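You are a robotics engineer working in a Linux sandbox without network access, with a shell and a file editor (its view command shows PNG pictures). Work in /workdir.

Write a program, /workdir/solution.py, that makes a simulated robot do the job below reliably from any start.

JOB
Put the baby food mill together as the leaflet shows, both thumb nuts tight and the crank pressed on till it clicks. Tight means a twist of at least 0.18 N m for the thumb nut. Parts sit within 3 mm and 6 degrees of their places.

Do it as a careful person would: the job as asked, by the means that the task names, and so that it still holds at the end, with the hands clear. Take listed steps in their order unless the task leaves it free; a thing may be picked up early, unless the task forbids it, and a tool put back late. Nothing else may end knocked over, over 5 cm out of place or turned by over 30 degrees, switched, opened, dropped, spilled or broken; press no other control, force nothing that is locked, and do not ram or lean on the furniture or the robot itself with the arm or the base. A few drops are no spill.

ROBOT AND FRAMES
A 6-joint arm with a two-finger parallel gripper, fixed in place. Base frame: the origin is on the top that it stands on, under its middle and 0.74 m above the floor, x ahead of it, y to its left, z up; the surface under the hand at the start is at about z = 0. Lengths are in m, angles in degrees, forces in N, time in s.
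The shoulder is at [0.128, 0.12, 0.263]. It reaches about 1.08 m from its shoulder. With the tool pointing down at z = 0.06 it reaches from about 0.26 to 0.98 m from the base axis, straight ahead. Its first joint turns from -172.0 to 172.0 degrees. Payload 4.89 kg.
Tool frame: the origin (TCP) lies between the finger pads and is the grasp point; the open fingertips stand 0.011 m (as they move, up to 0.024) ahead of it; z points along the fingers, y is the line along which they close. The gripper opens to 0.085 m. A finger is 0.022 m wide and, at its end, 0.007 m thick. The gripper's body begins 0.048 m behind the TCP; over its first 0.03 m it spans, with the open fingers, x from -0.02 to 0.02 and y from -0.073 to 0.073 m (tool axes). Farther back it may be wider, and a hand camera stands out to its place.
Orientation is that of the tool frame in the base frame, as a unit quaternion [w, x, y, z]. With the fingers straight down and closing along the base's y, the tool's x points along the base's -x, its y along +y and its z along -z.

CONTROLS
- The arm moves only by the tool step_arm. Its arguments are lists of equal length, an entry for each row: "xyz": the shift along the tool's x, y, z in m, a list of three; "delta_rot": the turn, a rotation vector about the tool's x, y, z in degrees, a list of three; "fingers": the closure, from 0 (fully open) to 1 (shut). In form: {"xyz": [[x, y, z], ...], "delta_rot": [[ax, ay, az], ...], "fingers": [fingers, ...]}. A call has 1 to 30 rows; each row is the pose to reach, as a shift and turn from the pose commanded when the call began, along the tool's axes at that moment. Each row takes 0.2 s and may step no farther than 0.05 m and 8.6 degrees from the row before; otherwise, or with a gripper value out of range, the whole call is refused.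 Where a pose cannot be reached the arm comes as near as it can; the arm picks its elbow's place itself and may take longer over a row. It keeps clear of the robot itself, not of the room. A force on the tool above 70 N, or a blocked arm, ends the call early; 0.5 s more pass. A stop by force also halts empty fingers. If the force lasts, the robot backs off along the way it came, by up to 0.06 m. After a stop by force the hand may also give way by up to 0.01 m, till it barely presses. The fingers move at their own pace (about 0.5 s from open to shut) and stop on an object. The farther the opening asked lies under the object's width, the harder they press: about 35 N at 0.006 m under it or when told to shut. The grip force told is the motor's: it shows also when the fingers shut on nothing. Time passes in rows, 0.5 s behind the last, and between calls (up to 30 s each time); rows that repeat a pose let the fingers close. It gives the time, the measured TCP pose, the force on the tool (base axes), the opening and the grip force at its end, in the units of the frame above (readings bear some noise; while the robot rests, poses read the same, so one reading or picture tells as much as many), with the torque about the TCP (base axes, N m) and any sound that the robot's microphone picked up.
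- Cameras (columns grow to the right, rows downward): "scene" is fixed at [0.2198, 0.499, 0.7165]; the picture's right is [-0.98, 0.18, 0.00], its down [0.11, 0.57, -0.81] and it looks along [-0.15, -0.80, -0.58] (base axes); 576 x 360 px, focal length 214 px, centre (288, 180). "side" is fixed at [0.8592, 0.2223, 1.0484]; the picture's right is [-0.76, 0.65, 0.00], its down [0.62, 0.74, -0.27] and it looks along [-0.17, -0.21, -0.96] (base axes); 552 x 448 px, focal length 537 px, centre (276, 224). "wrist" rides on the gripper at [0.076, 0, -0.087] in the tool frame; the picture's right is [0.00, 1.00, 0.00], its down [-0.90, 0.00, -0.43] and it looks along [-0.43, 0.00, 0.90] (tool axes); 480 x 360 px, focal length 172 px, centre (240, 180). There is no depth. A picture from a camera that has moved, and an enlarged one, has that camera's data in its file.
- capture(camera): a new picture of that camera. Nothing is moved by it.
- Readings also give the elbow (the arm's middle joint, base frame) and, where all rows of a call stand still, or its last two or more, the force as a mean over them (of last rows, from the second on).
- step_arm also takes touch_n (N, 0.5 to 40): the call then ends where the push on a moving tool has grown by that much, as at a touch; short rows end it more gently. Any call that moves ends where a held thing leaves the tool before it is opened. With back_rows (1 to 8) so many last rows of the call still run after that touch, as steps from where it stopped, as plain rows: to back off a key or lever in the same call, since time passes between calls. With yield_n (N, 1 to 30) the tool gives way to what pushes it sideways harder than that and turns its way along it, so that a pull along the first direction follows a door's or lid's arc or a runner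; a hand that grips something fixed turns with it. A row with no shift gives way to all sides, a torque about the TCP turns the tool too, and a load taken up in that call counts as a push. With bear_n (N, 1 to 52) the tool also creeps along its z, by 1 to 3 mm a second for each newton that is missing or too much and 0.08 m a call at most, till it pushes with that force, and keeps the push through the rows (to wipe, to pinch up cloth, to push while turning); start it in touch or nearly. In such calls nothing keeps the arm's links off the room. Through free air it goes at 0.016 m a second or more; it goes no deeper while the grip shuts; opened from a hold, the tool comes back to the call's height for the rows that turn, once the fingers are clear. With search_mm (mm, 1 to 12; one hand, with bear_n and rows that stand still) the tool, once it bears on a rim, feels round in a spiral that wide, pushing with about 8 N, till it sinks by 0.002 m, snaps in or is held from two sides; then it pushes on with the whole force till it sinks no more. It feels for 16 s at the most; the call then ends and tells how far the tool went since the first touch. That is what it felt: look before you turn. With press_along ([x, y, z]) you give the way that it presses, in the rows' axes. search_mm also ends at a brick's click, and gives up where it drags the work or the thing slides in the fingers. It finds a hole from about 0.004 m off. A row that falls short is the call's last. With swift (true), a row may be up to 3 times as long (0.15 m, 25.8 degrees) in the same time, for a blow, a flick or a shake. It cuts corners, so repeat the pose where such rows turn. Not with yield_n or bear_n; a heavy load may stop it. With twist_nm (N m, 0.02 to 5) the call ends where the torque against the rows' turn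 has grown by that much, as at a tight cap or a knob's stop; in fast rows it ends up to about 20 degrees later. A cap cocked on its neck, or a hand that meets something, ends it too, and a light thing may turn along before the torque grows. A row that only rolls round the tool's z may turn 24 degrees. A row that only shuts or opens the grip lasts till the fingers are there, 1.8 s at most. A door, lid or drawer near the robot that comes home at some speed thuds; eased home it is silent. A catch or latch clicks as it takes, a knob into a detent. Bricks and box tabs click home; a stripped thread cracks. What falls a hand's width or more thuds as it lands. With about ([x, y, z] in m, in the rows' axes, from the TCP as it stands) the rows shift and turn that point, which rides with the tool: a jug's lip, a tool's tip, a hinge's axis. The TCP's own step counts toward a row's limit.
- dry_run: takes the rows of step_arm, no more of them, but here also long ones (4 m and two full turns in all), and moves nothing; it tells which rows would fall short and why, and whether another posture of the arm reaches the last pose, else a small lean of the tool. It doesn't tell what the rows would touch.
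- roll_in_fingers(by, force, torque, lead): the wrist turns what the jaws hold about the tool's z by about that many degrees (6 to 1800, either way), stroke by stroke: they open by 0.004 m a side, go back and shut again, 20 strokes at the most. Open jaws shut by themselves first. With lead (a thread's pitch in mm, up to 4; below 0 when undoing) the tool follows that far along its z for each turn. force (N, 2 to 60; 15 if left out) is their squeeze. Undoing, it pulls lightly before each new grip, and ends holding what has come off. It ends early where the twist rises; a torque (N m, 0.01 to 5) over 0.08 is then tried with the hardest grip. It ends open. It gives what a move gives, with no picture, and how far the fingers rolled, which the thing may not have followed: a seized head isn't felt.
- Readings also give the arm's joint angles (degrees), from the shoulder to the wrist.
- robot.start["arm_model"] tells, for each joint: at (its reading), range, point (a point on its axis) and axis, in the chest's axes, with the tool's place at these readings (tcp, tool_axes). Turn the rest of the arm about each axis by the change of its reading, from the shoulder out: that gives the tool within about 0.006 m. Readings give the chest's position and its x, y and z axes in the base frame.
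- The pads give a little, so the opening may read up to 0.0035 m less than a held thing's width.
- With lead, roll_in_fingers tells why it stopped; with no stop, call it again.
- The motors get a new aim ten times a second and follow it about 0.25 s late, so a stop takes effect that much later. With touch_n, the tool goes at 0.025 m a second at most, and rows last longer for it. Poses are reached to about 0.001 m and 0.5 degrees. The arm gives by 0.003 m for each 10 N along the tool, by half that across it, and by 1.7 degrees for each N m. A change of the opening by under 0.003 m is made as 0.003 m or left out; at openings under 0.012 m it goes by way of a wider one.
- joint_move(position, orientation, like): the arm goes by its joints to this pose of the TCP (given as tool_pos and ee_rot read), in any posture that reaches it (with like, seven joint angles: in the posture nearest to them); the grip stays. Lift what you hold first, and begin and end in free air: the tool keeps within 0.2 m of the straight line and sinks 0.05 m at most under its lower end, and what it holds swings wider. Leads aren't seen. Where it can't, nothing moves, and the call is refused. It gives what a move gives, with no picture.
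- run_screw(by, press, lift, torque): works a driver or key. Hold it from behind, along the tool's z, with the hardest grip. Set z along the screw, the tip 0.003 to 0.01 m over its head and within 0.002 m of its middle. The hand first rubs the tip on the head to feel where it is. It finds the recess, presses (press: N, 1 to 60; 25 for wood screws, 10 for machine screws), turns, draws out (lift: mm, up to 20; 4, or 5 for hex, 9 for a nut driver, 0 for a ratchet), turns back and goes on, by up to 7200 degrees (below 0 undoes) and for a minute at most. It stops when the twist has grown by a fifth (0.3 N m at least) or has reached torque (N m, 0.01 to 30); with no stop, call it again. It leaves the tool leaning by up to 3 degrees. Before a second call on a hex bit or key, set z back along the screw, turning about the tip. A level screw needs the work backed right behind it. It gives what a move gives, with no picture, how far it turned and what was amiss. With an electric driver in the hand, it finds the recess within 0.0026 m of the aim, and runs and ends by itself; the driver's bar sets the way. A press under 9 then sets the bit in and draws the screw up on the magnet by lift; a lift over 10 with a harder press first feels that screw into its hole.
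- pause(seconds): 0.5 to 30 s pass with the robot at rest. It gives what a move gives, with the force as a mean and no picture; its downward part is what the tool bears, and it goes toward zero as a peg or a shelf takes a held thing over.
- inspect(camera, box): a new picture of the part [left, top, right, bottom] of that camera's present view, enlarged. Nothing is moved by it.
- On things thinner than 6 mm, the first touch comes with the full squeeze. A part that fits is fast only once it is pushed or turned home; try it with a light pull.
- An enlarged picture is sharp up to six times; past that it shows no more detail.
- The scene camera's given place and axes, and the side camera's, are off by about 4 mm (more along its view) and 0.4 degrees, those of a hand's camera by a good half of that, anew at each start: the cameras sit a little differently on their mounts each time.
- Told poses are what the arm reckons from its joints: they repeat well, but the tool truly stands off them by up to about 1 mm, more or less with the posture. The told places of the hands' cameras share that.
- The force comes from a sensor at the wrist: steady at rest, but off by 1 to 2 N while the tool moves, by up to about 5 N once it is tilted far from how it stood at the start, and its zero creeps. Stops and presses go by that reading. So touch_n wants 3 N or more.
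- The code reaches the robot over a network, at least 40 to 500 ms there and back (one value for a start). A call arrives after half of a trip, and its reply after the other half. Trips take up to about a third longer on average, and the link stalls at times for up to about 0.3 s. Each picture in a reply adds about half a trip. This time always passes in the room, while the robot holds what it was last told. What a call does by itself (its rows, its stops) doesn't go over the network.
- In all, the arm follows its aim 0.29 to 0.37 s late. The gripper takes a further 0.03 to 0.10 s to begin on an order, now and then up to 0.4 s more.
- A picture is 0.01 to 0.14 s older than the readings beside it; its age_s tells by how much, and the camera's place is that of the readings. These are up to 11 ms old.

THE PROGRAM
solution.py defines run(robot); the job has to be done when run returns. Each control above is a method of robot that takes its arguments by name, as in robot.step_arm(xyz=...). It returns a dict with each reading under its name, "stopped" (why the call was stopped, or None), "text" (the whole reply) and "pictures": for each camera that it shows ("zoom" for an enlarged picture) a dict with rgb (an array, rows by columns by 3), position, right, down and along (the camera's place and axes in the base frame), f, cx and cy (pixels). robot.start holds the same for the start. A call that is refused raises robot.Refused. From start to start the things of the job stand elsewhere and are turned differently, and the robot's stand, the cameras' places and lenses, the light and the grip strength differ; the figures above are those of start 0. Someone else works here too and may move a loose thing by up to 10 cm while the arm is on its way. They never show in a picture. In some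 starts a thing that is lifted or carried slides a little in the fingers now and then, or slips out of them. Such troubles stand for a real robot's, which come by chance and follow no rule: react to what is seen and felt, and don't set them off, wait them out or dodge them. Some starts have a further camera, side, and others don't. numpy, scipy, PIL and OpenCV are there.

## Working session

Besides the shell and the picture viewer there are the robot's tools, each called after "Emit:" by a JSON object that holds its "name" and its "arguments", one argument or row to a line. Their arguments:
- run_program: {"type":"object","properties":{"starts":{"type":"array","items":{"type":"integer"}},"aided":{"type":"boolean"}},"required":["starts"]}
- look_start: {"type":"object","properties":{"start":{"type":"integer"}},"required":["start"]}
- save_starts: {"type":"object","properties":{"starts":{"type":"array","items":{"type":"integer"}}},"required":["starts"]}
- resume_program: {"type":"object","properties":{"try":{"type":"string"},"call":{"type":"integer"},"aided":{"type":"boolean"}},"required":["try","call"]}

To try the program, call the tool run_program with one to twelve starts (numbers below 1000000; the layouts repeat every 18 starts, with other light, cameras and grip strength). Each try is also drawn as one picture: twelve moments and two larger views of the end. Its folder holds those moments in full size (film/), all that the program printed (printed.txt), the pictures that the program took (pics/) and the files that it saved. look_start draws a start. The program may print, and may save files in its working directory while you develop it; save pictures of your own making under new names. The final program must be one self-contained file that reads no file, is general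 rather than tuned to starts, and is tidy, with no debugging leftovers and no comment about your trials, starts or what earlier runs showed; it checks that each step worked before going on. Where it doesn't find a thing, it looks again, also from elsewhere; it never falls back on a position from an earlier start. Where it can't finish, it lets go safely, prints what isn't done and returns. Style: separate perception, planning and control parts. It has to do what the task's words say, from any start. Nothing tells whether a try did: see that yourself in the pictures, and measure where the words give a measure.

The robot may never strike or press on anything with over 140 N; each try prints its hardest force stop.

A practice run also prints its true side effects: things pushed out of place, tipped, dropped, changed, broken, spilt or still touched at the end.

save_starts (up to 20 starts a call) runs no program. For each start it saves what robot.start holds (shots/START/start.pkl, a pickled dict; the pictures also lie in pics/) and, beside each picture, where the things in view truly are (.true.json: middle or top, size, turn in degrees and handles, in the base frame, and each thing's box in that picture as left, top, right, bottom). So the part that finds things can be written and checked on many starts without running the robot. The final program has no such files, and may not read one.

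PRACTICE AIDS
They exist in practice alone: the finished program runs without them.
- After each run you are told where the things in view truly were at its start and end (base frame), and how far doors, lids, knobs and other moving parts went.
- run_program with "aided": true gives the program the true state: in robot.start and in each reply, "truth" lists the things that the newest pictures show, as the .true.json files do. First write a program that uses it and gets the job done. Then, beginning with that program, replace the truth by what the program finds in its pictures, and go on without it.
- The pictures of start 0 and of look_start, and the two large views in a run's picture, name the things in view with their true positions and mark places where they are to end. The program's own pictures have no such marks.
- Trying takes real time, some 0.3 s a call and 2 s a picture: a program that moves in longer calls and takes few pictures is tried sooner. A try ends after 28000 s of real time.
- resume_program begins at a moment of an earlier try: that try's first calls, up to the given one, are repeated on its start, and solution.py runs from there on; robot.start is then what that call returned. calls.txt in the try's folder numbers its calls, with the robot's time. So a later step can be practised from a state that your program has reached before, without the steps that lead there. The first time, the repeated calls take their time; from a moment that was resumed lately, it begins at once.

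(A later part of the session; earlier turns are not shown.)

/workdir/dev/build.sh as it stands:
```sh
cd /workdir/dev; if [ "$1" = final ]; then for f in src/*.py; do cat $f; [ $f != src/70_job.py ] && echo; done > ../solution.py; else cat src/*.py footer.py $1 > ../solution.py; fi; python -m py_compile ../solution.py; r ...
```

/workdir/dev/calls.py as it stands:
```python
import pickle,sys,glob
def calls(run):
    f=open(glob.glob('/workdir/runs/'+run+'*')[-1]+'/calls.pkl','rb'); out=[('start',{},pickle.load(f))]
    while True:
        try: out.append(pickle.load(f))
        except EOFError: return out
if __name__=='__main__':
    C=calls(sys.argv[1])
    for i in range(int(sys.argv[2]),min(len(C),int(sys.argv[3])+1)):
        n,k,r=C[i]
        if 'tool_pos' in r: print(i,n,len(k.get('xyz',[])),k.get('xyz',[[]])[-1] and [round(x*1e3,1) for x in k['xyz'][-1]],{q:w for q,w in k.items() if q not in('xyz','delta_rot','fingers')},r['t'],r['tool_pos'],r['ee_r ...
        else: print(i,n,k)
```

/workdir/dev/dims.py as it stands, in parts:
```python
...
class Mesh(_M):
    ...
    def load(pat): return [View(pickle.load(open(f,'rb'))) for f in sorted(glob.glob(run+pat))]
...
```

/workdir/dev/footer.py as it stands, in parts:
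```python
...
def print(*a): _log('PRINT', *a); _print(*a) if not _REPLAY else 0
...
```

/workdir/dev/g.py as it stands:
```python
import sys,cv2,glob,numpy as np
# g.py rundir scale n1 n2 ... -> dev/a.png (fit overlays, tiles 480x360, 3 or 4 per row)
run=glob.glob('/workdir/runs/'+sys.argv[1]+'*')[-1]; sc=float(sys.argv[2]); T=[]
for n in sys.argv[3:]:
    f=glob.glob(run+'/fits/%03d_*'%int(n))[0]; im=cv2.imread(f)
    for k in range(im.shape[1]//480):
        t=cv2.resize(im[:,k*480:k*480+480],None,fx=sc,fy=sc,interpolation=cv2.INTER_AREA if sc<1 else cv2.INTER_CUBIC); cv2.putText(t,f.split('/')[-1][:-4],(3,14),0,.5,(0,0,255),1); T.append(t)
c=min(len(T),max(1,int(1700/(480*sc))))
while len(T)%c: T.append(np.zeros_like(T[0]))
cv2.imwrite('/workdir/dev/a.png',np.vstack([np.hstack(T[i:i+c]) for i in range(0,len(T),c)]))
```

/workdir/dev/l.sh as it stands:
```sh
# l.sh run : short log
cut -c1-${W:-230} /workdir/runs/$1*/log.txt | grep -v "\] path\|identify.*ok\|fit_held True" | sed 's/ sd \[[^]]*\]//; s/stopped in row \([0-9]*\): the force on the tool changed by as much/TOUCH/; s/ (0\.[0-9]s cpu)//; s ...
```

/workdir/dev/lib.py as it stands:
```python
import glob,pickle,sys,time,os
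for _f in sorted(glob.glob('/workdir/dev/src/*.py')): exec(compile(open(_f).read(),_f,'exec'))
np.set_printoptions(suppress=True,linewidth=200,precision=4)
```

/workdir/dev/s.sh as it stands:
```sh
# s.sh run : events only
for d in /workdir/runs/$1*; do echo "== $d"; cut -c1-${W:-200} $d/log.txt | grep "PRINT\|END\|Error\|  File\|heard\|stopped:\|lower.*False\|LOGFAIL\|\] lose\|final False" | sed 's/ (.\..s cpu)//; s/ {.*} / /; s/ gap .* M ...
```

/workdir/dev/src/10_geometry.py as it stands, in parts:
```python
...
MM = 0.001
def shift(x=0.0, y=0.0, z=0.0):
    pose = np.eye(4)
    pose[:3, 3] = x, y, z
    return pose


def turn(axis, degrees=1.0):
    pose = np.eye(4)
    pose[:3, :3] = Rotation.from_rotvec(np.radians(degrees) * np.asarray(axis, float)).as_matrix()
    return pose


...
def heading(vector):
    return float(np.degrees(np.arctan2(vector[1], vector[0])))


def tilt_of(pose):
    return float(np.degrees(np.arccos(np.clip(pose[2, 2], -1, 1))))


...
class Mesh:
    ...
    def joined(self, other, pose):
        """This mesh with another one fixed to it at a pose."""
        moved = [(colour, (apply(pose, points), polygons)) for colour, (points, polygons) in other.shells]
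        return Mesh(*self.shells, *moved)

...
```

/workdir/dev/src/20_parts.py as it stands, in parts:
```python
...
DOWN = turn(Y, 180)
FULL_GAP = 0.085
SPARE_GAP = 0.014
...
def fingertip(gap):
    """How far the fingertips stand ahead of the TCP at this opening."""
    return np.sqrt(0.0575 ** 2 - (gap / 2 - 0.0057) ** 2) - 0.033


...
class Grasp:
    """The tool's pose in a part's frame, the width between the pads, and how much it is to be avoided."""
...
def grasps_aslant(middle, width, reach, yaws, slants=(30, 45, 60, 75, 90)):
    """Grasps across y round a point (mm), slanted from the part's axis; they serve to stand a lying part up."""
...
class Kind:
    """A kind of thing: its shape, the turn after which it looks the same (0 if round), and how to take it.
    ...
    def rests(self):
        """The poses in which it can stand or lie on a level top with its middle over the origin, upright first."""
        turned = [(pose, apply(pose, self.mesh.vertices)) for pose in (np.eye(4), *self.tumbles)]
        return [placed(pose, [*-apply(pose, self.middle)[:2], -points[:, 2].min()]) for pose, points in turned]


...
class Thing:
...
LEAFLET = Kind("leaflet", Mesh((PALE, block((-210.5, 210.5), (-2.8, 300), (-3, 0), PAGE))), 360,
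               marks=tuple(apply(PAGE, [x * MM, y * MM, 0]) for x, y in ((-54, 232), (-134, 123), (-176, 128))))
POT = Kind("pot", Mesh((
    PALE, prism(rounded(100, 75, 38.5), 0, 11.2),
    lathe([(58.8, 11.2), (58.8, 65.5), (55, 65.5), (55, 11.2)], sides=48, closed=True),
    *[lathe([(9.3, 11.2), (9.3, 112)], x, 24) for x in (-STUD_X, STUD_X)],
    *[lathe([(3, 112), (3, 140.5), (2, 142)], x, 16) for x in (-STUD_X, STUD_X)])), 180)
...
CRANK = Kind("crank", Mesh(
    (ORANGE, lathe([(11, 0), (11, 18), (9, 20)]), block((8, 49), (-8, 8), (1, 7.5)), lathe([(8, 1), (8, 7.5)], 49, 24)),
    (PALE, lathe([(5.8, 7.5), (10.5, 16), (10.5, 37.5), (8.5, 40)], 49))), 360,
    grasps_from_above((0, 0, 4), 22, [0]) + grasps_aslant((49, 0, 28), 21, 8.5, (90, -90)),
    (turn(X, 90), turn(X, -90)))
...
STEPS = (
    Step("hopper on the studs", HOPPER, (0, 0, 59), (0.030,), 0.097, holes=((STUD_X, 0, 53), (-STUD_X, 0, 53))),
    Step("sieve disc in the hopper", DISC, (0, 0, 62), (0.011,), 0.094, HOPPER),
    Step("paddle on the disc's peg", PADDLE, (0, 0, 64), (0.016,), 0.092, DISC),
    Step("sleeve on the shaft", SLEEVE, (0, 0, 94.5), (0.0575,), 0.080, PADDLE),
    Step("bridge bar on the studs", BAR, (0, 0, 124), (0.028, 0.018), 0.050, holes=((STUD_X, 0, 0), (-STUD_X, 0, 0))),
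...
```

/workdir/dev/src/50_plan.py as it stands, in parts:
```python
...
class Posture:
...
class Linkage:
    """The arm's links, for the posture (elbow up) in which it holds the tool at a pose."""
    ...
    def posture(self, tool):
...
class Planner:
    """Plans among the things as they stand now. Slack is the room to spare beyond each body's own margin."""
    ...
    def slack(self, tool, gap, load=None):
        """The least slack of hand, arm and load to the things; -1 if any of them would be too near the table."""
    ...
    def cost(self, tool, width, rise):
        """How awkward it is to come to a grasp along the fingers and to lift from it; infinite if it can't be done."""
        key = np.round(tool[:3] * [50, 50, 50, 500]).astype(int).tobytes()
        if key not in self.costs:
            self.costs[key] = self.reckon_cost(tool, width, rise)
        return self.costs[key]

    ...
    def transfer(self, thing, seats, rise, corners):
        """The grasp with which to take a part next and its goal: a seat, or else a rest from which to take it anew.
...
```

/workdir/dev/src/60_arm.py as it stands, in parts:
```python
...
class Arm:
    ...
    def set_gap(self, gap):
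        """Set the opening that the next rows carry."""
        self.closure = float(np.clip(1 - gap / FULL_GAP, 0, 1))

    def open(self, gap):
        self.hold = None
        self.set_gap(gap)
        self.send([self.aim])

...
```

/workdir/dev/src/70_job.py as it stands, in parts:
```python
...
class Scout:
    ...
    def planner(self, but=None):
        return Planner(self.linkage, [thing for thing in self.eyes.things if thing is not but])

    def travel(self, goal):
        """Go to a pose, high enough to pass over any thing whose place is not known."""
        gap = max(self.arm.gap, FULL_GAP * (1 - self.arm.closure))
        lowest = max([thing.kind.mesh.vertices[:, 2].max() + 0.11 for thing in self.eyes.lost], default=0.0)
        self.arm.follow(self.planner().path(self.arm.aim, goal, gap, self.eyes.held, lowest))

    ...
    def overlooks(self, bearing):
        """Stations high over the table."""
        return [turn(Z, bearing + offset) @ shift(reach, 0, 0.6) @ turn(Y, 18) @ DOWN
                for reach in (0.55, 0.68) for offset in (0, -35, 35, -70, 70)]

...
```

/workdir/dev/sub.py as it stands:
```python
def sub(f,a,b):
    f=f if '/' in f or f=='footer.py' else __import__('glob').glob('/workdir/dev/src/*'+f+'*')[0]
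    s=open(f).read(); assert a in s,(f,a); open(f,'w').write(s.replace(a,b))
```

```bash
cd /workdir/dev && cat > e.py <<'EOF'
from sub import sub
sub('eyes','''        true = (fit.support > 0.45 and score > 0.55) or (fit.support > 0.62 and (score > 0.35 or subject is not None))
        return true * (shown > (0.6 if kind is LEAFLET else 0.4)) * (fit.support + score / 2), pose
''','''        least_support, least_shown = (0.78, 0.6) if kind is LEAFLET else (0.45 if score > 0.55 else 0.62, 0.4)
        true = fit.support > least_support and shown > least_shown and (score > 0.35 or subject is not None)
        return true * (fit.support + score / 2), pose
''')
sub('plan','''class Posture:
    stretch: float
''','''class Posture:
    bearing: float
    stretch: float
''')
sub('plan','''        limbs = [(self.base + self.offsets[0] * side, elbow + self.offsets[0] * side, 0.056),
''','''        limbs = [(self.base, self.base + 0.165 * side, 0.062),
                 (self.base + self.offsets[0] * side, elbow + self.offsets[0] * side, 0.056),
''')
sub('plan','''        return Posture(span / (self.upper + self.fore), roll, np.degrees(np.arcsin(abs(along @ side))), limbs)
''','''        swerve = np.degrees(np.arcsin(abs(along @ side)))
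        return Posture(np.degrees(bearing), span / (self.upper + self.fore), roll, swerve, limbs)

    def tool_at(self, bearing, reach, rise, attitude):
        """The tool's pose with the first joint at a bearing and the wrist's hub that far out and up from the shoulder."""
        return shift(*self.base) @ turn(Z, bearing) @ shift(reach, self.offsets[2], rise) @ attitude @ shift(z=self.hand)
''')
sub('job','''        for station in stations:
            if any(thing in self.eyes.lost for thing in wanted):
                self.arm.set_gap(FULL_GAP)
                self.travel(station)
''','''        for station in stations:
            if any(thing in self.eyes.lost for thing in wanted) and self.planner().slack(station, FULL_GAP) > 0.01:
                self.arm.set_gap(FULL_GAP)
                self.travel(station)
''')
sub('job','''    def overlooks(self, bearing):
        """Stations high over the table."""
        return [turn(Z, bearing + offset) @ shift(reach, 0, 0.6) @ turn(Y, 18) @ DOWN
                for reach in (0.55, 0.68) for offset in (0, -35, 35, -70, 70)]
''','''    def overlooks(self):
        """Stations high over the table. The wrist looks about first; then the base swings the shoulder backward."""
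        bearing = self.linkage.posture(self.arm.aim).bearing
        return [self.linkage.tool_at(bearing + swing, 0.56, 0.57, turn(X, lean) @ turn(Y, 18) @ DOWN)
                for swing in (0, 20, 40, -15, -30, -45) for lean in (0, -30, 30)]
''')
sub('job','''        stations = self.overlooks(heading(self.arm.aim[:3, 3]))
        for station in stations:
''','''        stations = self.overlooks()
        for station in stations[:9]:
''')
sub('job','''self.overlooks(heading(near))''','''self.overlooks()''')
EOF
python e.py && sh l.sh 018_start4 | grep -v "fit#" | tail -32; grep "fit#" /workdir/runs/018_start4/log.txt | head -14 | cut -c1-90
```

```text
[220 486s] feel left 0.1 F [0.1 0.7 0.3] 
[222 487s] grip 28.0 -> 28.0 F [1.  0.6 0.1]
[231 501s] settle err [ 0.13 -0.09]
[232 504s] feel left 2.8 F [-2.1  0.2  7.9] 
[233 504s] lower thumb nut True (-82.4 0.1 137.4 | yaw 29.9 tilt 0.1)
[237 508s] inspect thumb nut (-81.9 0.7 137.2 | yaw 30.7 tilt 0.5) misfit 0.33
[240 512s] inspect thumb nut (-81.8 0.4 137.2 | yaw 30.6 tilt 0.2) misfit 0.19
[242 515s] settle err [0.09 0.13]
[243 517s] feel left -0.2 F [-0.1  0.5  0. ] 
[244 559s]   >> roll_in_fingers {'by': 720, 'torque': 0.25, 'lead': 1.0} [0.5749, 0.0303, 0.1651] gap 0.0416 F [1.0, 0.5, -0.2] M [-0.07, 0.15, -0.01] fingers rolled: 720.0
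[245 609s]   >> roll_in_fingers {'by': 720, 'torque': 0.25, 'lead': 1.0} [0.5738, 0.0316, 0.1634] gap 0.0416 F [1.0, 0.1, -0.1] M [-0.01, 0.12, 0.0] fingers rolled: 720.0
[246 661s]   >> roll_in_fingers {'by': 720, 'torque': 0.25, 'lead': 1.0} [0.5731, 0.0312, 0.1622] gap 0.0416 F [0.3, -0.1, 0.6] M [0.03, 0.02, 0.0] fingers rolled: 720.0
[247 682s]   >> roll_in_fingers {'by': 720, 'torque': 0.25, 'lead': 1.0} [0.5726, 0.0315, 0.162] gap 0.0413 F [0.3, -0.2, 0.4] M [0.03, 0.03, 0.01] fingers rolled: 8.0 / stopped: the twist at the wrist rose to the torque asked for
[250 684s] inspect thumb nut (-82.0 0.7 131.4 | yaw 29.0 tilt 0.4) misfit 0.30
[250 684s] MISHAP in transfer there is no way to take the crank
[250 684s] PRINT crank pressed on: there is no way to take the crank
[251 692s] MISHAP in transfer there is no way to take the crank
[251 692s] PRINT crank pressed on: there is no way to take the crank
[252 699s] MISHAP in transfer there is no way to take the crank
[252 699s] PRINT crank pressed on: there is no way to take the crank
[253 706s] MISHAP in transfer there is no way to take the crank
[253 706s] PRINT crank pressed on: there is no way to take the crank
[254 712s] MISHAP in transfer there is no way to take the crank
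[254 712s] PRINT crank pressed on: there is no way to take the crank
[255 719s] MISHAP in transfer there is no way to take the crank
[255 719s] PRINT crank pressed on: there is no way to take the crank
[256 726s] MISHAP in transfer there is no way to take the crank
[256 726s] PRINT crank pressed on: there is no way to take the crank
[257 733s] MISHAP in transfer there is no way to take the crank
[257 733s] PRINT crank pressed on: there is no way to take the crank
[258 740s] PRINT Not done: crank pressed on
[258 740s] END
[6 7s]   fit#1 leaflet (399.9 -91.1 -0.0 | yaw -45.1 tilt 0.0) d [7.05 -18.66 -0.00 0.00 -
[7 7s]   fit#2 pot (641.7 81.0 -0.2 | yaw 35.2 tilt 0.0) d [-3.15 -4.58 -0.16 0.00 0.00 -0
[12 20s]   fit#3 leaflet (428.5 -121.9 0.1 | yaw -46.0 tilt 0.0) d [-2.42 5.73 0.07 0.00 -
[13 20s]   fit#4 leaflet (372.5 -63.2 0.1 | yaw -46.0 tilt 0.0) d [1.66 4.41 0.11 0.00 -0.
[16 28s]   fit#5 leaflet (414.8 -111.5 0.2 | yaw 135.9 tilt 0.0) d [-4.74 20.92 0.23 -0.00
[19 34s]   fit#6 hopper (917.2 -115.0 -0.3 | yaw 135.4 tilt 0.0) d [2.54 1.87 -0.28 0.00 0
[20 34s]   fit#7 bar (807.1 -139.3 -0.1 | yaw 135.2 tilt 0.0) d [4.29 -2.76 -0.12 0.00 0.0
[21 34s]   fit#8 disc (792.8 -325.2 -0.6 | yaw 0.3 tilt 0.0) d [2.00 -0.67 -0.63 0.00 0.00
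[22 34s]   fit#9 paddle (742.6 -219.5 -0.1 | yaw 41.1 tilt 0.0) d [3.83 1.00 -0.14 0.00 -0
[23 34s]   fit#10 paddle (742.5 -219.4 0.0 | yaw 3.8 tilt 0.0) d [-0.33 1.16 0.03 0.00 -0.
[24 34s]   fit#11 crank (851.1 5.2 11.0 | yaw -127.7 tilt 90.0) d [1.70 2.76 -0.01 0.00 -0
[25 34s]   fit#12 crank (836.7 19.8 11.0 | yaw -157.8 tilt 90.0) d [-1.03 4.67 0.00 -0.00 
[26 34s]   fit#13 crank (791.6 -72.5 11.0 | yaw 52.6 tilt 90.0) d [-0.37 3.44 -0.04 -0.00 
[27 34s]   fit#14 crank (841.0 -61.1 11.0 | yaw 113.0 tilt 90.0) d [2.28 -2.06 0.00 0.00 -
```

```bash
cd /workdir/dev && cat > t9.py <<'EOF'
from lib import *
from calls import calls
C=calls('018_start4'); L=Linkage(C[0][2])
mesh=POT.mesh
for s in STEPS[:7]: mesh=mesh.joined(s.kind.mesh,shift(*np.array(s.seat)*MM))
mill=Thing(Kind('mill',mesh,360),shift(.6417,.081,-0.0005)@turn(Z,35.2))
leaf=Thing(LEAFLET,shift(.403,-.093,0)@turn(Z,133))
P=Planner(L,[mill,leaf])
for sg in (90,-90):
  crank=shift(.8511,.0052,.011)@turn(Z,-127.7)@turn(X,sg)
  for g in CRANK.grasps[10:]:
    t=crank@g.tool; po=L.posture(t)
    u=shift(.76,-.2,0)@g.tool
    print(sg,'tilt %.0f'%(180-tilt_of(t)),'along',np.round(t[:3,2],2),'z %.3f'%t[2,3],'cost %.2f'%P.cost(t,g.width,.035),'slack %.4f'%P.slack(t,g.width+SPARE_GAP),'str %.3f roll %.0f sw %.0f'%(po.stretch,po.roll,po.swerve),'| upright tilt %.0f slack %.4f'%(180-tilt_of(u),P.slack(u,g.width+SPARE_GAP)))
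EOF
python t9.py; grep -i "crank" /workdir/runs/018_start4/log.txt | head -12 | cut -c1-170
```

```text
90 tilt 60 along [ 0.69 -0.53 -0.5 ] z 0.014 cost inf slack -1.0000 str 0.662 roll 20 sw 31 | upright tilt 30 slack 0.0400
90 tilt 60 along [ 0.69 -0.53 -0.5 ] z 0.014 cost inf slack -1.0000 str 0.662 roll -160 sw 31 | upright tilt 30 slack 0.0400
90 tilt 45 along [ 0.56 -0.43 -0.71] z 0.019 cost inf slack -1.0000 str 0.642 roll 26 sw 23 | upright tilt 45 slack 0.0132
90 tilt 45 along [ 0.56 -0.43 -0.71] z 0.019 cost inf slack -1.0000 str 0.642 roll -154 sw 23 | upright tilt 45 slack 0.0132
90 tilt 30 along [ 0.4  -0.31 -0.87] z 0.023 cost inf slack -1.0000 str 0.657 roll 28 sw 15 | upright tilt 60 slack -0.0507
90 tilt 30 along [ 0.4  -0.31 -0.87] z 0.023 cost inf slack -1.0000 str 0.657 roll -152 sw 15 | upright tilt 60 slack -1.0000
90 tilt 15 along [ 0.2  -0.16 -0.97] z 0.026 cost inf slack -1.0000 str 0.700 roll 28 sw 7 | upright tilt 75 slack -1.0000
90 tilt 15 along [ 0.2  -0.16 -0.97] z 0.026 cost inf slack -1.0000 str 0.700 roll -152 sw 7 | upright tilt 75 slack -1.0000
90 tilt 0 along [ 0.  0. -1.] z 0.027 cost 1.39 slack 0.0067 str 0.768 roll 26 sw 0 | upright tilt 90 slack -1.0000
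90 tilt 0 along [ 0.  0. -1.] z 0.027 cost 1.96 slack 0.0400 str 0.768 roll -154 sw 0 | upright tilt 90 slack -1.0000
90 tilt 120 along [ 0.69 -0.53  0.5 ] z 0.008 cost inf slack -1.0000 str 0.938 roll 160 sw 31 | upright tilt 30 slack 0.0007
90 tilt 120 along [ 0.69 -0.53  0.5 ] z 0.008 cost inf slack -1.0000 str 0.938 roll -20 sw 31 | upright tilt 30 slack 0.0007
90 tilt 135 along [ 0.56 -0.43  0.71] z 0.003 cost inf slack -1.0000 str 1.010 roll 154 sw 23 | upright tilt 45 slack -0.0150
90 tilt 135 along [ 0.56 -0.43  0.71] z 0.003 cost inf slack -1.0000 str 1.010 roll -26 sw 23 | upright tilt 45 slack -0.0150
90 tilt 150 along [ 0.4  -0.31  0.87] z -0.001 cost inf slack -1.0000 str 1.077 roll 152 sw 15 | upright tilt 60 slack -0.0337
90 tilt 150 along [ 0.4  -0.31  0.87] z -0.001 cost inf slack -1.0000 str 1.077 roll -28 sw 15 | upright tilt 60 slack -1.0000
90 tilt 165 along [ 0.2  -0.16  0.97] z -0.004 cost inf slack -1.0000 str 1.136 roll 152 sw 7 | upright tilt 75 slack -0.0830
90 tilt 165 along [ 0.2  -0.16  0.97] z -0.004 cost inf slack -1.0000 str 1.136 roll -28 sw 7 | upright tilt 75 slack -1.0000
90 tilt 180 along [ 0. -0.  1.] z -0.005 cost inf slack -1.0000 str 1.189 roll 154 sw 0 | upright tilt 90 slack -1.0000
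90 tilt 180 along [ 0. -0.  1.] z -0.005 cost inf slack -1.0000 str 1.189 roll -26 sw 0 | upright tilt 90 slack -1.0000
-90 tilt 120 along [-0.69  0.53  0.5 ] z 0.008 cost inf slack -1.0000 str 1.303 roll -10 sw 16 | upright tilt 30 slack 0.0400
-90 tilt 120 along [-0.69  0.53  0.5 ] z 0.008 cost inf slack -1.0000 str 1.303 roll 170 sw 16 | upright tilt 30 slack 0.0400
-90 tilt 135 along [-0.56  0.43  0.71] z 0.003 cost inf slack -1.0000 str 1.313 roll -14 sw 14 | upright tilt 45 slack 0.0132
-90 tilt 135 along [-0.56  0.43  0.71] z 0.003 cost inf slack -1.0000 str 1.313 roll 166 sw 14 | upright tilt 45 slack 0.0132
-90 tilt 150 along [-0.4   0.31  0.87] z -0.001 cost inf slack -1.0000 str 1.306 roll -18 sw 10 | upright tilt 60 slack -0.0507
-90 tilt 150 along [-0.4   0.31  0.87] z -0.001 cost inf slack -1.0000 str 1.306 roll 162 sw 10 | upright tilt 60 slack -1.0000
-90 tilt 165 along [-0.2   0.16  0.97] z -0.004 cost inf slack -1.0000 str 1.282 roll -21 sw 6 | upright tilt 75 slack -1.0000
-90 tilt 165 along [-0.2   0.16  0.97] z -0.004 cost inf slack -1.0000 str 1.282 roll 159 sw 6 | upright tilt 75 slack -1.0000
-90 tilt 180 along [-0.  0.  1.] z -0.005 cost inf slack -1.0000 str 1.238 roll -24 sw 0 | upright tilt 90 slack -1.0000
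-90 tilt 180 along [-0.  0.  1.] z -0.005 cost inf slack -1.0000 str 1.238 roll 156 sw 0 | upright tilt 90 slack -1.0000
-90 tilt 60 along [-0.69  0.53 -0.5 ] z 0.014 cost inf slack -1.0000 str 1.127 roll -170 sw 16 | upright tilt 30 slack 0.0007
-90 tilt 60 along [-0.69  0.53 -0.5 ] z 0.014 cost inf slack -1.0000 str 1.127 roll 10 sw 16 | upright tilt 30 slack 0.0007
-90 tilt 45 along [-0.56  0.43 -0.71] z 0.019 cost inf slack -1.0000 str 1.058 roll -166 sw 14 | upright tilt 45 slack -0.0150
-90 tilt 45 along [-0.56  0.43 -0.71] z 0.019 cost inf slack -1.0000 str 1.058 roll 14 sw 14 | upright tilt 45 slack -0.0150
-90 tilt 30 along [-0.4   0.31 -0.87] z 0.023 cost inf slack -1.0000 str 0.982 roll -162 sw 10 | upright tilt 60 slack -0.0337
-90 tilt 30 along [-0.4   0.31 -0.87] z 0.023 cost inf slack -1.0000 str 0.982 roll 18 sw 10 | upright tilt 60 slack -1.0000
-90 tilt 15 along [-0.2   0.16 -0.97] z 0.026 cost inf slack -1.0000 str 0.904 roll -159 sw 6 | upright tilt 75 slack -0.0830
-90 tilt 15 along [-0.2   0.16 -0.97] z 0.026 cost inf slack -1.0000 str 0.904 roll 21 sw 6 | upright tilt 75 slack -1.0000
-90 tilt 0 along [ 0.  0. -1.] z 0.027 cost 2.01 slack 0.0400 str 0.824 roll -156 sw 0 | upright tilt 90 slack -1.0000
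-90 tilt 0 along [ 0.  0. -1.] z 0.027 cost 0.05 slack 0.0400 str 0.824 roll 24 sw 0 | upright tilt 90 slack -1.0000
[24 34s]   fit#11 crank (851.1 5.2 11.0 | yaw -127.7 tilt 90.0) d [1.70 2.76 -0.01 0.00 -0.00 -7.72] sd [0.25 0.25 0.58 0.00 0.00 0.32] sup 0.64 n 247
[24 34s] identify crank like 0.85 shown 1.00 ok (0.1s cpu)
[25 34s]   fit#12 crank (836.7 19.8 11.0 | yaw -157.8 tilt 90.0) d [-1.03 4.67 0.00 -0.00 0.00 7.16] sd [0.32 0.29 0.59 0.00 0.00 0.48] sup 0.34 n 250
[25 34s] identify crank like 0.39 shown 1.00 REJECTED (0.1s cpu)
[26 34s]   fit#13 crank (791.6 -72.5 11.0 | yaw 52.6 tilt 90.0) d [-0.37 3.44 -0.04 -0.00 -0.00 -7.36] sd [0.32 0.28 0.59 0.00 0.00 0.62] sup 0.35 n 252
[26 34s] identify crank like 0.47 shown 1.00 REJECTED (0.1s cpu)
[27 34s]   fit#14 crank (841.0 -61.1 11.0 | yaw 113.0 tilt 90.0) d [2.28 -2.06 0.00 0.00 -0.00 8.04] sd [0.33 0.35 0.60 0.00 0.00 0.58] sup 0.20 n 268
[27 34s] identify crank like 0.18 shown 1.00 REJECTED (0.1s cpu)
[250 684s] MISHAP in transfer there is no way to take the crank
[250 684s] PRINT crank pressed on: there is no way to take the crank
[251 692s] MISHAP in transfer there is no way to take the crank
[251 692s] PRINT crank pressed on: there is no way to take the crank
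```

```bash
cd /workdir/dev && python g.py 018_start4 1.5 11; python - <<'EOF'
import json,glob
for s in (2,4,8,12,16):
    for f in glob.glob(f'/workdir/shots/{s}/pics/*scene*.true.json'):
        for t in json.load(open(f))['things']:
            if 'crank' in t['name']: print(s,t)
EOF
```

```text
2 {'name': 'mill crank', 'centre': [0.73, -0.039, 0.011], 'size': [0.07, 0.022, 0.04], 'yaw': 23.0, 'tilt': 90, 'foot_top_z': [-0.001, 0.022], 'box': [278, 208, 300, 222]}
4 {'name': 'mill crank', 'centre': [0.82, -0.004, 0.011], 'size': [0.07, 0.022, 0.04], 'yaw': -127.0, 'tilt': 90, 'foot_top_z': [-0.001, 0.022], 'box': [138, 195, 160, 206]}
8 {'name': 'mill crank', 'centre': [0.811, -0.1, 0.011], 'size': [0.07, 0.022, 0.04], 'yaw': 43.0, 'tilt': 90, 'foot_top_z': [-0.001, 0.022], 'box': [314, 223, 329, 241]}
12 {'name': 'mill crank', 'centre': [0.764, -0.072, 0.011], 'size': [0.07, 0.022, 0.04], 'yaw': 120.0, 'tilt': 90, 'foot_top_z': [-0.001, 0.022], 'box': [209, 208, 220, 222]}
16 {'name': 'mill crank', 'centre': [0.812, -0.049, 0.011], 'size': [0.07, 0.022, 0.04], 'yaw': -99.0, 'tilt': 90, 'foot_top_z': [-0.001, 0.022], 'box': [428, 245, 441, 262]}
```

View /workdir/dev/a.png

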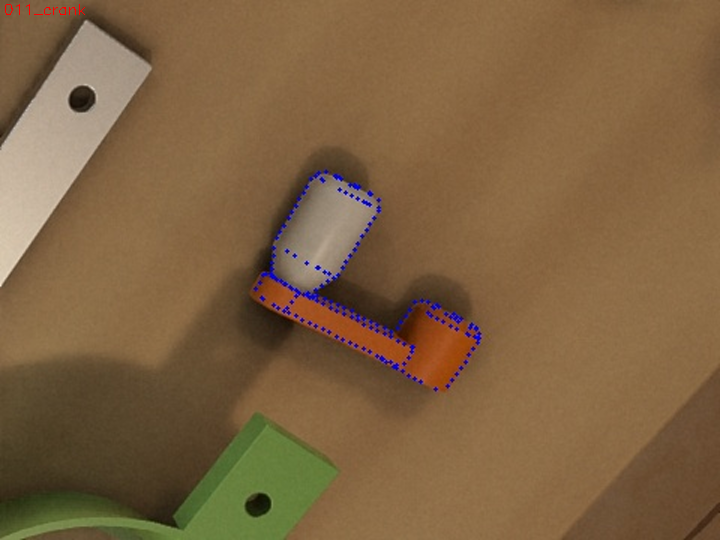

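```bash
cd /workdir/dev && cat > e.py <<'EOF'
from sub import sub
sub('parts','''    """Grasps across y round a point (mm), slanted from the part's axis; they serve to stand a lying part up."""
    width *= MM
    result = []
    for yaw, slant, flip in itertools.product(yaws, slants, (0, 180)):
        cos, sin = np.cos(np.radians(slant)), np.sin(np.radians(slant))
        depth = (reach * MM - 0.005 * cos) / sin
        frame = shift(*np.array(middle) * MM) @ turn(Z, yaw) @ DOWN @ turn(Y, slant)
        result.append(Grasp(frame @ shift(0.006 if cos > 0.1 else 0, 0, depth - fingertip(width)) @ turn(Z, flip),
                            width, 3 + abs(slant - 45) / 15))
    return result
''','''    """Grasps across y, slanted from an upright line through a point (mm); they serve to stand a lying part up.

    The corners of the pads pass that line by the reach (mm).
    """
    width *= MM
    result = []
    for yaw, slant, flip in itertools.product(yaws, slants, (0, 180)):
        corner = 0.011 * np.cos(np.radians(slant))
        tip = shift(*np.array(middle) * MM) @ turn(Z, yaw) @ shift(corner - reach * MM, 0, -corner)
        result.append(Grasp(tip @ turn(Y, slant) @ DOWN @ turn(Z, flip) @ shift(z=-fingertip(width)),
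                            width, 3 + abs(slant - 45) / 15))
    return result
''')
sub('parts','grasps_aslant((49, 0, 28), 21, 8.5, (90, -90))','grasps_aslant((49, 0, 27), 21, 8, (90, -90))')
sub('plan','MOST_LEAN = 30','MOST_LEAN = 25')
EOF
python e.py; cat > truth.py <<'EOF'
import json,glob
def layout(s):
    th={}
    for f in glob.glob(f'/workdir/shots/{s}/pics/*.true.json'):
        for t in json.load(open(f))['things']: th[(t['name'],tuple(t['centre']))]=t
    return list(th.values())
EOF
cat > t10.py <<'EOF'
from lib import *
from calls import calls
from truth import layout
C=calls('018_start4'); L=Linkage(C[0][2])
mesh=POT.mesh
for s in STEPS[:7]: mesh=mesh.joined(s.kind.mesh,shift(*np.array(s.seat)*MM))
for s in (2,4,8,12,16):
    T=layout(s); get=lambda n:[t for t in T if n in t['name']]
    pot=get('pot')[0]; lf=(get('leaflet') or [dict(centre=[.315,-.159] if s==2 else [.42,-.2],yaw=131)])[0]; cr=get('crank')[0]
    mill=Thing(Kind('mill',mesh,360),shift(*pot['centre'][:2])@turn(Z,pot['yaw']))
    leaf=Thing(LEAFLET,shift(*lf['centre'][:2])@turn(Z,lf['yaw']))
    corners=[np.array(t['centre']) for t in T if 'leaflet' not in t['name']]
    for r in (1,2):
        crank=Thing(CRANK,shift(*cr['centre'][:2])@turn(Z,cr['yaw'])@CRANK.rests[r])
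        seats=[mill.pose@shift(0,0,.1395)@turn(Z,y) for y in (0,180)]
        out=''
        for hop in range(4):
            P=Planner(L,[mill,leaf]); t0=time.time()
            try: g,goal,final=P.transfer(crank,seats,.038,corners)
            except Mishap as e: out+=str(e); break
            a,b=crank.pose@g.tool,goal@g.tool
            out+=' | pick tilt %.0f sl %.3f -> (%.2f %.2f) tilt %.0f sl %.3f crank tilt %.0f %.1fs'%(180-tilt_of(a),P.slack(a,.035),*goal[:2,3],180-tilt_of(b),P.slack(b,.035),tilt_of(goal),time.time()-t0)
            crank.pose=goal
            if final: break
        print(s,r,len(corners),out)
EOF
python t10.py
```

```text
2 1 9  | pick tilt 45 sl 0.009 -> (0.73 -0.11) tilt 45 sl 0.009 crank tilt 0 1.9s | pick tilt 0 sl 0.009 -> (0.58 0.03) tilt 0 sl 0.009 crank tilt 0 0.2s
2 2 9  | pick tilt 15 sl 0.001 -> (0.77 -0.13) tilt 75 sl 0.009 crank tilt 0 1.9s | pick tilt 0 sl 0.009 -> (0.58 0.03) tilt 0 sl 0.009 crank tilt 0 0.2s
4 1 9  | pick tilt 15 sl 0.028 -> (0.76 -0.17) tilt 15 sl 0.040 crank tilt 90 1.8s | pick tilt 45 sl 0.033 -> (0.73 -0.13) tilt 45 sl 0.040 crank tilt 0 1.6s | pick tilt 0 sl 0.028 -> (0.64 0.08) tilt 0 sl 0.012 crank tilt 0 0.2s
4 2 9  | pick tilt 30 sl 0.025 -> (0.77 -0.15) tilt 60 sl 0.025 crank tilt 0 1.7s | pick tilt 0 sl 0.039 -> (0.64 0.08) tilt 0 sl 0.012 crank tilt 0 0.2s
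8 1 9  | pick tilt 15 sl 0.040 -> (0.73 -0.23) tilt 15 sl 0.040 crank tilt 90 1.7s | pick tilt 45 sl 0.040 -> (0.71 -0.19) tilt 45 sl 0.035 crank tilt 0 1.7s | pick tilt 0 sl 0.019 -> (0.63 -0.02) tilt 0 sl 0.012 crank tilt 0 0.2s
8 2 9  | pick tilt 0 sl 0.020 -> (0.70 -0.21) tilt 0 sl 0.040 crank tilt 90 1.9s | pick tilt 45 sl 0.027 -> (0.75 -0.22) tilt 45 sl 0.012 crank tilt 0 1.8s | pick tilt 0 sl 0.040 -> (0.63 -0.02) tilt 0 sl 0.012 crank tilt 0 0.2s
12 1 9  | pick tilt 30 sl 0.040 -> (0.71 -0.18) tilt 60 sl 0.040 crank tilt 0 1.8s | pick tilt 10 sl 0.015 -> (0.58 -0.00) tilt 10 sl 0.012 crank tilt 0 0.2s
12 2 9  | pick tilt 0 sl 0.016 -> (0.70 -0.19) tilt 0 sl 0.040 crank tilt 90 1.8s | pick tilt 45 sl 0.040 -> (0.76 -0.20) tilt 45 sl 0.018 crank tilt 0 1.7s | pick tilt 0 sl 0.040 -> (0.58 -0.00) tilt 0 sl 0.012 crank tilt 0 0.2s
16 1 9  | pick tilt 15 sl 0.019 -> (0.77 -0.17) tilt 15 sl 0.040 crank tilt 90 1.6s | pick tilt 45 sl 0.036 -> (0.74 -0.12) tilt 45 sl 0.040 crank tilt 0 1.6s | pick tilt 0 sl 0.035 -> (0.64 0.07) tilt 0 sl 0.012 crank tilt 0 0.1s
16 2 9  | pick tilt 15 sl 0.040 -> (0.73 -0.14) tilt 15 sl 0.040 crank tilt 90 1.7s | pick tilt 45 sl 0.040 -> (0.78 -0.15) tilt 45 sl 0.036 crank tilt 0 1.6s | pick tilt 0 sl 0.040 -> (0.64 0.07) tilt 0 sl 0.012 crank tilt 0 0.2s
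```

```bash
cd /workdir/dev && python - <<'EOF'
from sub import sub
sub('plan','tilt_of(tool) < 105','tilt_of(tool) < 117')
EOF
sh build.sh
```

```text
(no output)
```

Emit:
{"name": "run_program", "arguments": {
  "starts": [2,3,4,8]
}}

```text
start 2: the program ran to its end; ended at 28 s after 19 calls; force stops 0; side effects: none; picture: runs/019_start2/film.png
truly, at the start (base frame, m): food mill pot middle [0.582, 0.028, 0.071], turned 51.0 degrees; mill hopper middle [0.909, -0.158, 0.033], turned 143.0 degrees; sieve disc middle [0.852, -0.382, 0.009], turned 135.0 degrees; mill paddle middle [0.726, -0.308, 0.044], turned 33.0 degrees; pressure sleeve middle [0.687, -0.238, 0.015], turned -169.0 degrees; bridge bar middle [0.766, -0.197, 0.004], turned 136.0 degrees; thumb nut middle [0.665, -0.176, 0.008], turned 91.0 degrees; thumb nut middle [0.879, -0.305, 0.008], turned -44.0 degrees; mill crank middle [0.73, -0.039, 0.011], turned 23.0 degrees
truly, at the end (base frame, m): food mill pot middle [0.582, 0.028, 0.071], turned 51.0 degrees; mill hopper middle [0.909, -0.158, 0.033], turned 143.0 degrees; sieve disc middle [0.852, -0.382, 0.009], turned 135.0 degrees; mill paddle middle [0.726, -0.308, 0.044], turned 33.0 degrees; pressure sleeve middle [0.687, -0.238, 0.015], turned -169.0 degrees; bridge bar middle [0.766, -0.197, 0.004], turned 136.0 degrees; thumb nut middle [0.665, -0.176, 0.008], turned 91.0 degrees; thumb nut middle [0.879, -0.305, 0.008], turned -44.0 degrees; mill crank middle [0.73, -0.039, 0.011], turned 23.0 degrees
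hopper on the studs: the hopper is not to be seen
hopper on the studs: the hopper is not to be seen
hopper on the studs: the hopper is not to be seen
hopper on the studs: the hopper is not to be seen
hopper on the studs: the hopper is not to be seen
hopper on the studs: row 1 steps farther than a row can; nothing moved
hopper on the studs: row 1 steps farther than a row can; nothing moved
hopper on the studs: row 1 steps farther than a row can; nothing moved
           ~~~~~~~~~~~~^^
Refused: row 1 steps farther than a row can; nothing moved

start 3: the program ran to its end; ended at 732 s after 284 calls; force stops 0; side effects: none; picture: runs/019_start3/film.png
truly, at the start (base frame, m): food mill pot middle [0.524, -0.298, 0.071], turned 106.0 degrees; mill hopper middle [0.573, -0.662, 0.033], turned 86.0 degrees; sieve disc middle [0.334, -0.755, 0.009], turned -175.0 degrees; mill paddle middle [0.332, -0.646, 0.044], turned 1.0 degrees; pressure sleeve middle [0.391, -0.589, 0.015], turned 113.0 degrees; bridge bar middle [0.47, -0.62, 0.004], turned 90.0 degrees; thumb nut middle [0.391, -0.536, 0.008], turned -76.0 degrees; thumb nut middle [0.426, -0.695, 0.008], turned -89.0 degrees; mill crank middle [0.548, -0.525, 0.02], turned 176.0 degrees
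truly, at the end (base frame, m): food mill pot middle [0.523, -0.297, 0.071], turned 107.0 degrees; mill hopper middle [0.524, -0.297, 0.091], turned 107.0 degrees; sieve disc middle [0.524, -0.297, 0.071], turned -158.0 degrees; mill paddle middle [0.525, -0.297, 0.108], turned 108.0 degrees; pressure sleeve middle [0.524, -0.298, 0.109], turned 150.0 degrees; bridge bar middle [0.524, -0.297, 0.128], turned 107.0 degrees; thumb nut middle [0.547, -0.376, 0.14], turned -84.0 degrees; thumb nut middle [0.499, -0.219, 0.14], turned -101.0 degrees; mill crank middle [0.518, -0.274, 0.158], turned 107.0 degrees; food mill leaflet middle [0.215, -0.306, 0.133], turned 84.0 degrees
the sieve disc caught on its way down
The mill is put together.

start 4: the program ran to its end; ended at 538 s after 258 calls; force stops 0; side effects: none; picture: runs/019_start4/film.png
truly, at the start (base frame, m): food mill pot middle [0.642, 0.078, 0.071], turned -145.0 degrees; mill hopper middle [0.916, -0.117, 0.033], turned 135.0 degrees; sieve disc middle [0.791, -0.327, 0.009], turned 175.0 degrees; mill paddle middle [0.741, -0.221, 0.044], turned 39.0 degrees; pressure sleeve middle [0.829, -0.238, 0.015], turned -163.0 degrees; bridge bar middle [0.806, -0.141, 0.004], turned 135.0 degrees; thumb nut middle [0.695, -0.149, 0.008], turned 141.0 degrees; thumb nut middle [0.905, -0.25, 0.008], turned 62.0 degrees; mill crank middle [0.82, -0.004, 0.011], turned -127.0 degrees; food mill leaflet middle [0.405, -0.096, 0.133], turned 133.0 degrees
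truly, at the end (base frame, m): food mill pot middle [0.642, 0.078, 0.071], turned -144.0 degrees; mill hopper middle [0.642, 0.078, 0.092], turned -144.0 degrees; sieve disc middle [0.643, 0.078, 0.071], turned -147.0 degrees; mill paddle middle [0.643, 0.079, 0.108], turned 35.0 degrees; pressure sleeve middle [0.643, 0.079, 0.109], turned -130.0 degrees; bridge bar middle [0.642, 0.079, 0.128], turned -144.0 degrees; thumb nut middle [0.709, 0.126, 0.14], turned -166.0 degrees; thumb nut middle [0.684, -0.138, 0.008], turned 75.0 degrees; mill crank middle [0.82, -0.004, 0.011], turned -127.0 degrees; food mill leaflet middle [0.405, -0.096, 0.133], turned 133.0 degrees
second thumb nut tight: the part slipped out of the fingers
second thumb nut tight: the thumb nut is not where it was
second thumb nut tight: the thumb nut is not where it was
second thumb nut tight: the thumb nut is not where it was
second thumb nut tight: the thumb nut is not where it was
second thumb nut tight: the thumb nut is not where it was
second thumb nut tight: the thumb nut is not where it was
second thumb nut tight: the thumb nut is not where it was
Not done: second thumb nut tight, crank pressed on

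start 8: the program ran to its end; ended at 803 s after 302 calls; force stops 0; side effects: none; picture: runs/019_start8/film.png
truly, at the start (base frame, m): food mill pot middle [0.628, -0.02, 0.071], turned 24.0 degrees; mill hopper middle [0.958, -0.203, 0.033], turned 134.0 degrees; sieve disc middle [0.853, -0.425, 0.009], turned -69.0 degrees; mill paddle middle [0.763, -0.35, 0.044], turned 39.0 degrees; pressure sleeve middle [0.74, -0.25, 0.015], turned -107.0 degrees; bridge bar middle [0.825, -0.244, 0.004], turned 133.0 degrees; thumb nut middle [0.726, -0.156, 0.008], turned 47.0 degrees; thumb nut middle [0.944, -0.34, 0.008], turned 81.0 degrees; mill crank middle [0.811, -0.1, 0.011], turned 43.0 degrees
truly, at the end (base frame, m): food mill pot middle [0.626, -0.019, 0.071], turned 23.0 degrees; mill hopper middle [0.626, -0.019, 0.091], turned -157.0 degrees; sieve disc middle [0.627, -0.019, 0.071], turned -89.0 degrees; mill paddle middle [0.627, -0.02, 0.108], turned 22.0 degrees; pressure sleeve middle [0.627, -0.02, 0.109], turned -85.0 degrees; bridge bar middle [0.626, -0.019, 0.128], turned -157.0 degrees; thumb nut middle [0.701, 0.014, 0.14], turned 61.0 degrees; thumb nut middle [0.551, -0.051, 0.14], turned 56.0 degrees; mill crank middle [0.649, -0.01, 0.158], turned 23.0 degrees; food mill leaflet middle [0.41, -0.246, 0.133], turned 129.0 degrees
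The mill is put together.
```

```bash
cd /workdir/dev && sh s.sh 019
```

```text
== /workdir/runs/019_start2
[7 7s] PRINT hopper on the studs: the hopper is not to be seen
[8 11s] PRINT hopper on the studs: the hopper is not to be seen
[9 14s] PRINT hopper on the studs: the hopper is not to be seen
[10 17s] PRINT hopper on the studs: the hopper is not to be seen
[11 21s] PRINT hopper on the studs: the hopper is not to be seen
[13 22s] PRINT hopper on the studs: row 1 steps farther than a row can; nothing moved
[15 24s] PRINT hopper on the studs: row 1 steps farther than a row can; nothing moved
[17 27s] PRINT hopper on the studs: row 1 steps farther than a row can; nothing moved
  File "solution.py", line 1589, in run
  File "solution.py", line 1504, in run
  File "solution.py", line 1343, in clear_hand
  File "solution.py", line 1321, in back_off
  File "solution.py", line 1153, in follow
  File "solution.py", line 1138, in send
  File "solution.py", line 1574, in call
[19 28s] END
== /workdir/runs/019_start3
[77 108s] lower sieve disc False (-0.7 0.1 62.6 | yaw 90.4 tilt 4.7)
[77 108s] PRINT the sieve disc caught on its way down
[210 458s]   >> roll_in_fingers [0.5485, -0.3783, 0.1622] fingers rolled: 0.0 / stopped: the twist at the
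[244 670s]   >> roll_in_fingers [0.4993, -0.2182, 0.1619] fingers rolled: 1.0 / stopped: the twist at the wr
[279 724s]   >> step_arm [0.5252, -0.2978, 0.1819] heard: snap
[284 732s] PRINT The mill is put together.
[284 732s] END
== /workdir/runs/019_start4
[192 447s]   >> roll_in_fingers [0.7083, 0.1258, 0.1618] fingers rolled: 0.0 / stopped: the twist at the wrist
[203 466s]   >> step_arm [0.7905, -0.118, 0.1693] heard: thud / stopped in row 9: the held thing left the tool; the commanded pose is now the measure
[203 466s] PRINT second thumb nut tight: the part slipped out of the fingers
[203 466s] lose thumb nut
[210 475s] lose thumb nut
[210 475s] PRINT second thumb nut tight: the thumb nut is not where it was
[217 485s] lose thumb nut
[217 485s] PRINT second thumb nut tight: the thumb nut is not where it was
[225 495s] lose thumb nut
[225 495s] PRINT second thumb nut tight: the thumb nut is not where it was
[233 505s] lose thumb nut
[233 505s] PRINT second thumb nut tight: the thumb nut is not where it was
[241 516s] lose thumb nut
[241 516s] PRINT second thumb nut tight: the thumb nut is not where it was
[249 526s] lose thumb nut
[249 526s] PRINT second thumb nut tight: the thumb nut is not where it was
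[257 536s] lose thumb nut
[257 536s] PRINT second thumb nut tight: the thumb nut is not where it was
[258 538s] PRINT Not done: second thumb nut tight, crank pressed on
[258 538s] END
== /workdir/runs/019_start8
[200 466s]   >> roll_in_fingers [0.7033, 0.0146, 0.1606] fingers rolled: 0.0 / stopped: the twist at the w
[236 685s]   >> roll_in_fingers [0.5515, -0.0512, 0.1616] fingers rolled: 12.0 / stopped: the twist at th
[239 687s] transfer crank pick (836.6 -90.7 29.3 | yaw 132.8 tilt 165.0) roll 28 str 0.885 -> (758.9 -213.4 29.3 | yaw 90.0 tilt 165.0) roll 57 final False
[253 715s] transfer crank pick (758.7 -220.8 27.3 | yaw 90.0 tilt 135.0) roll 41 str 0.863 -> (757.3 -218.8 36.4 | yaw 60.0 tilt 135.0) roll 111 final False
[297 794s]   >> step_arm [0.6273, -0.0195, 0.1815] heard: snap
[302 803s] PRINT The mill is put together.
[302 803s] END
```

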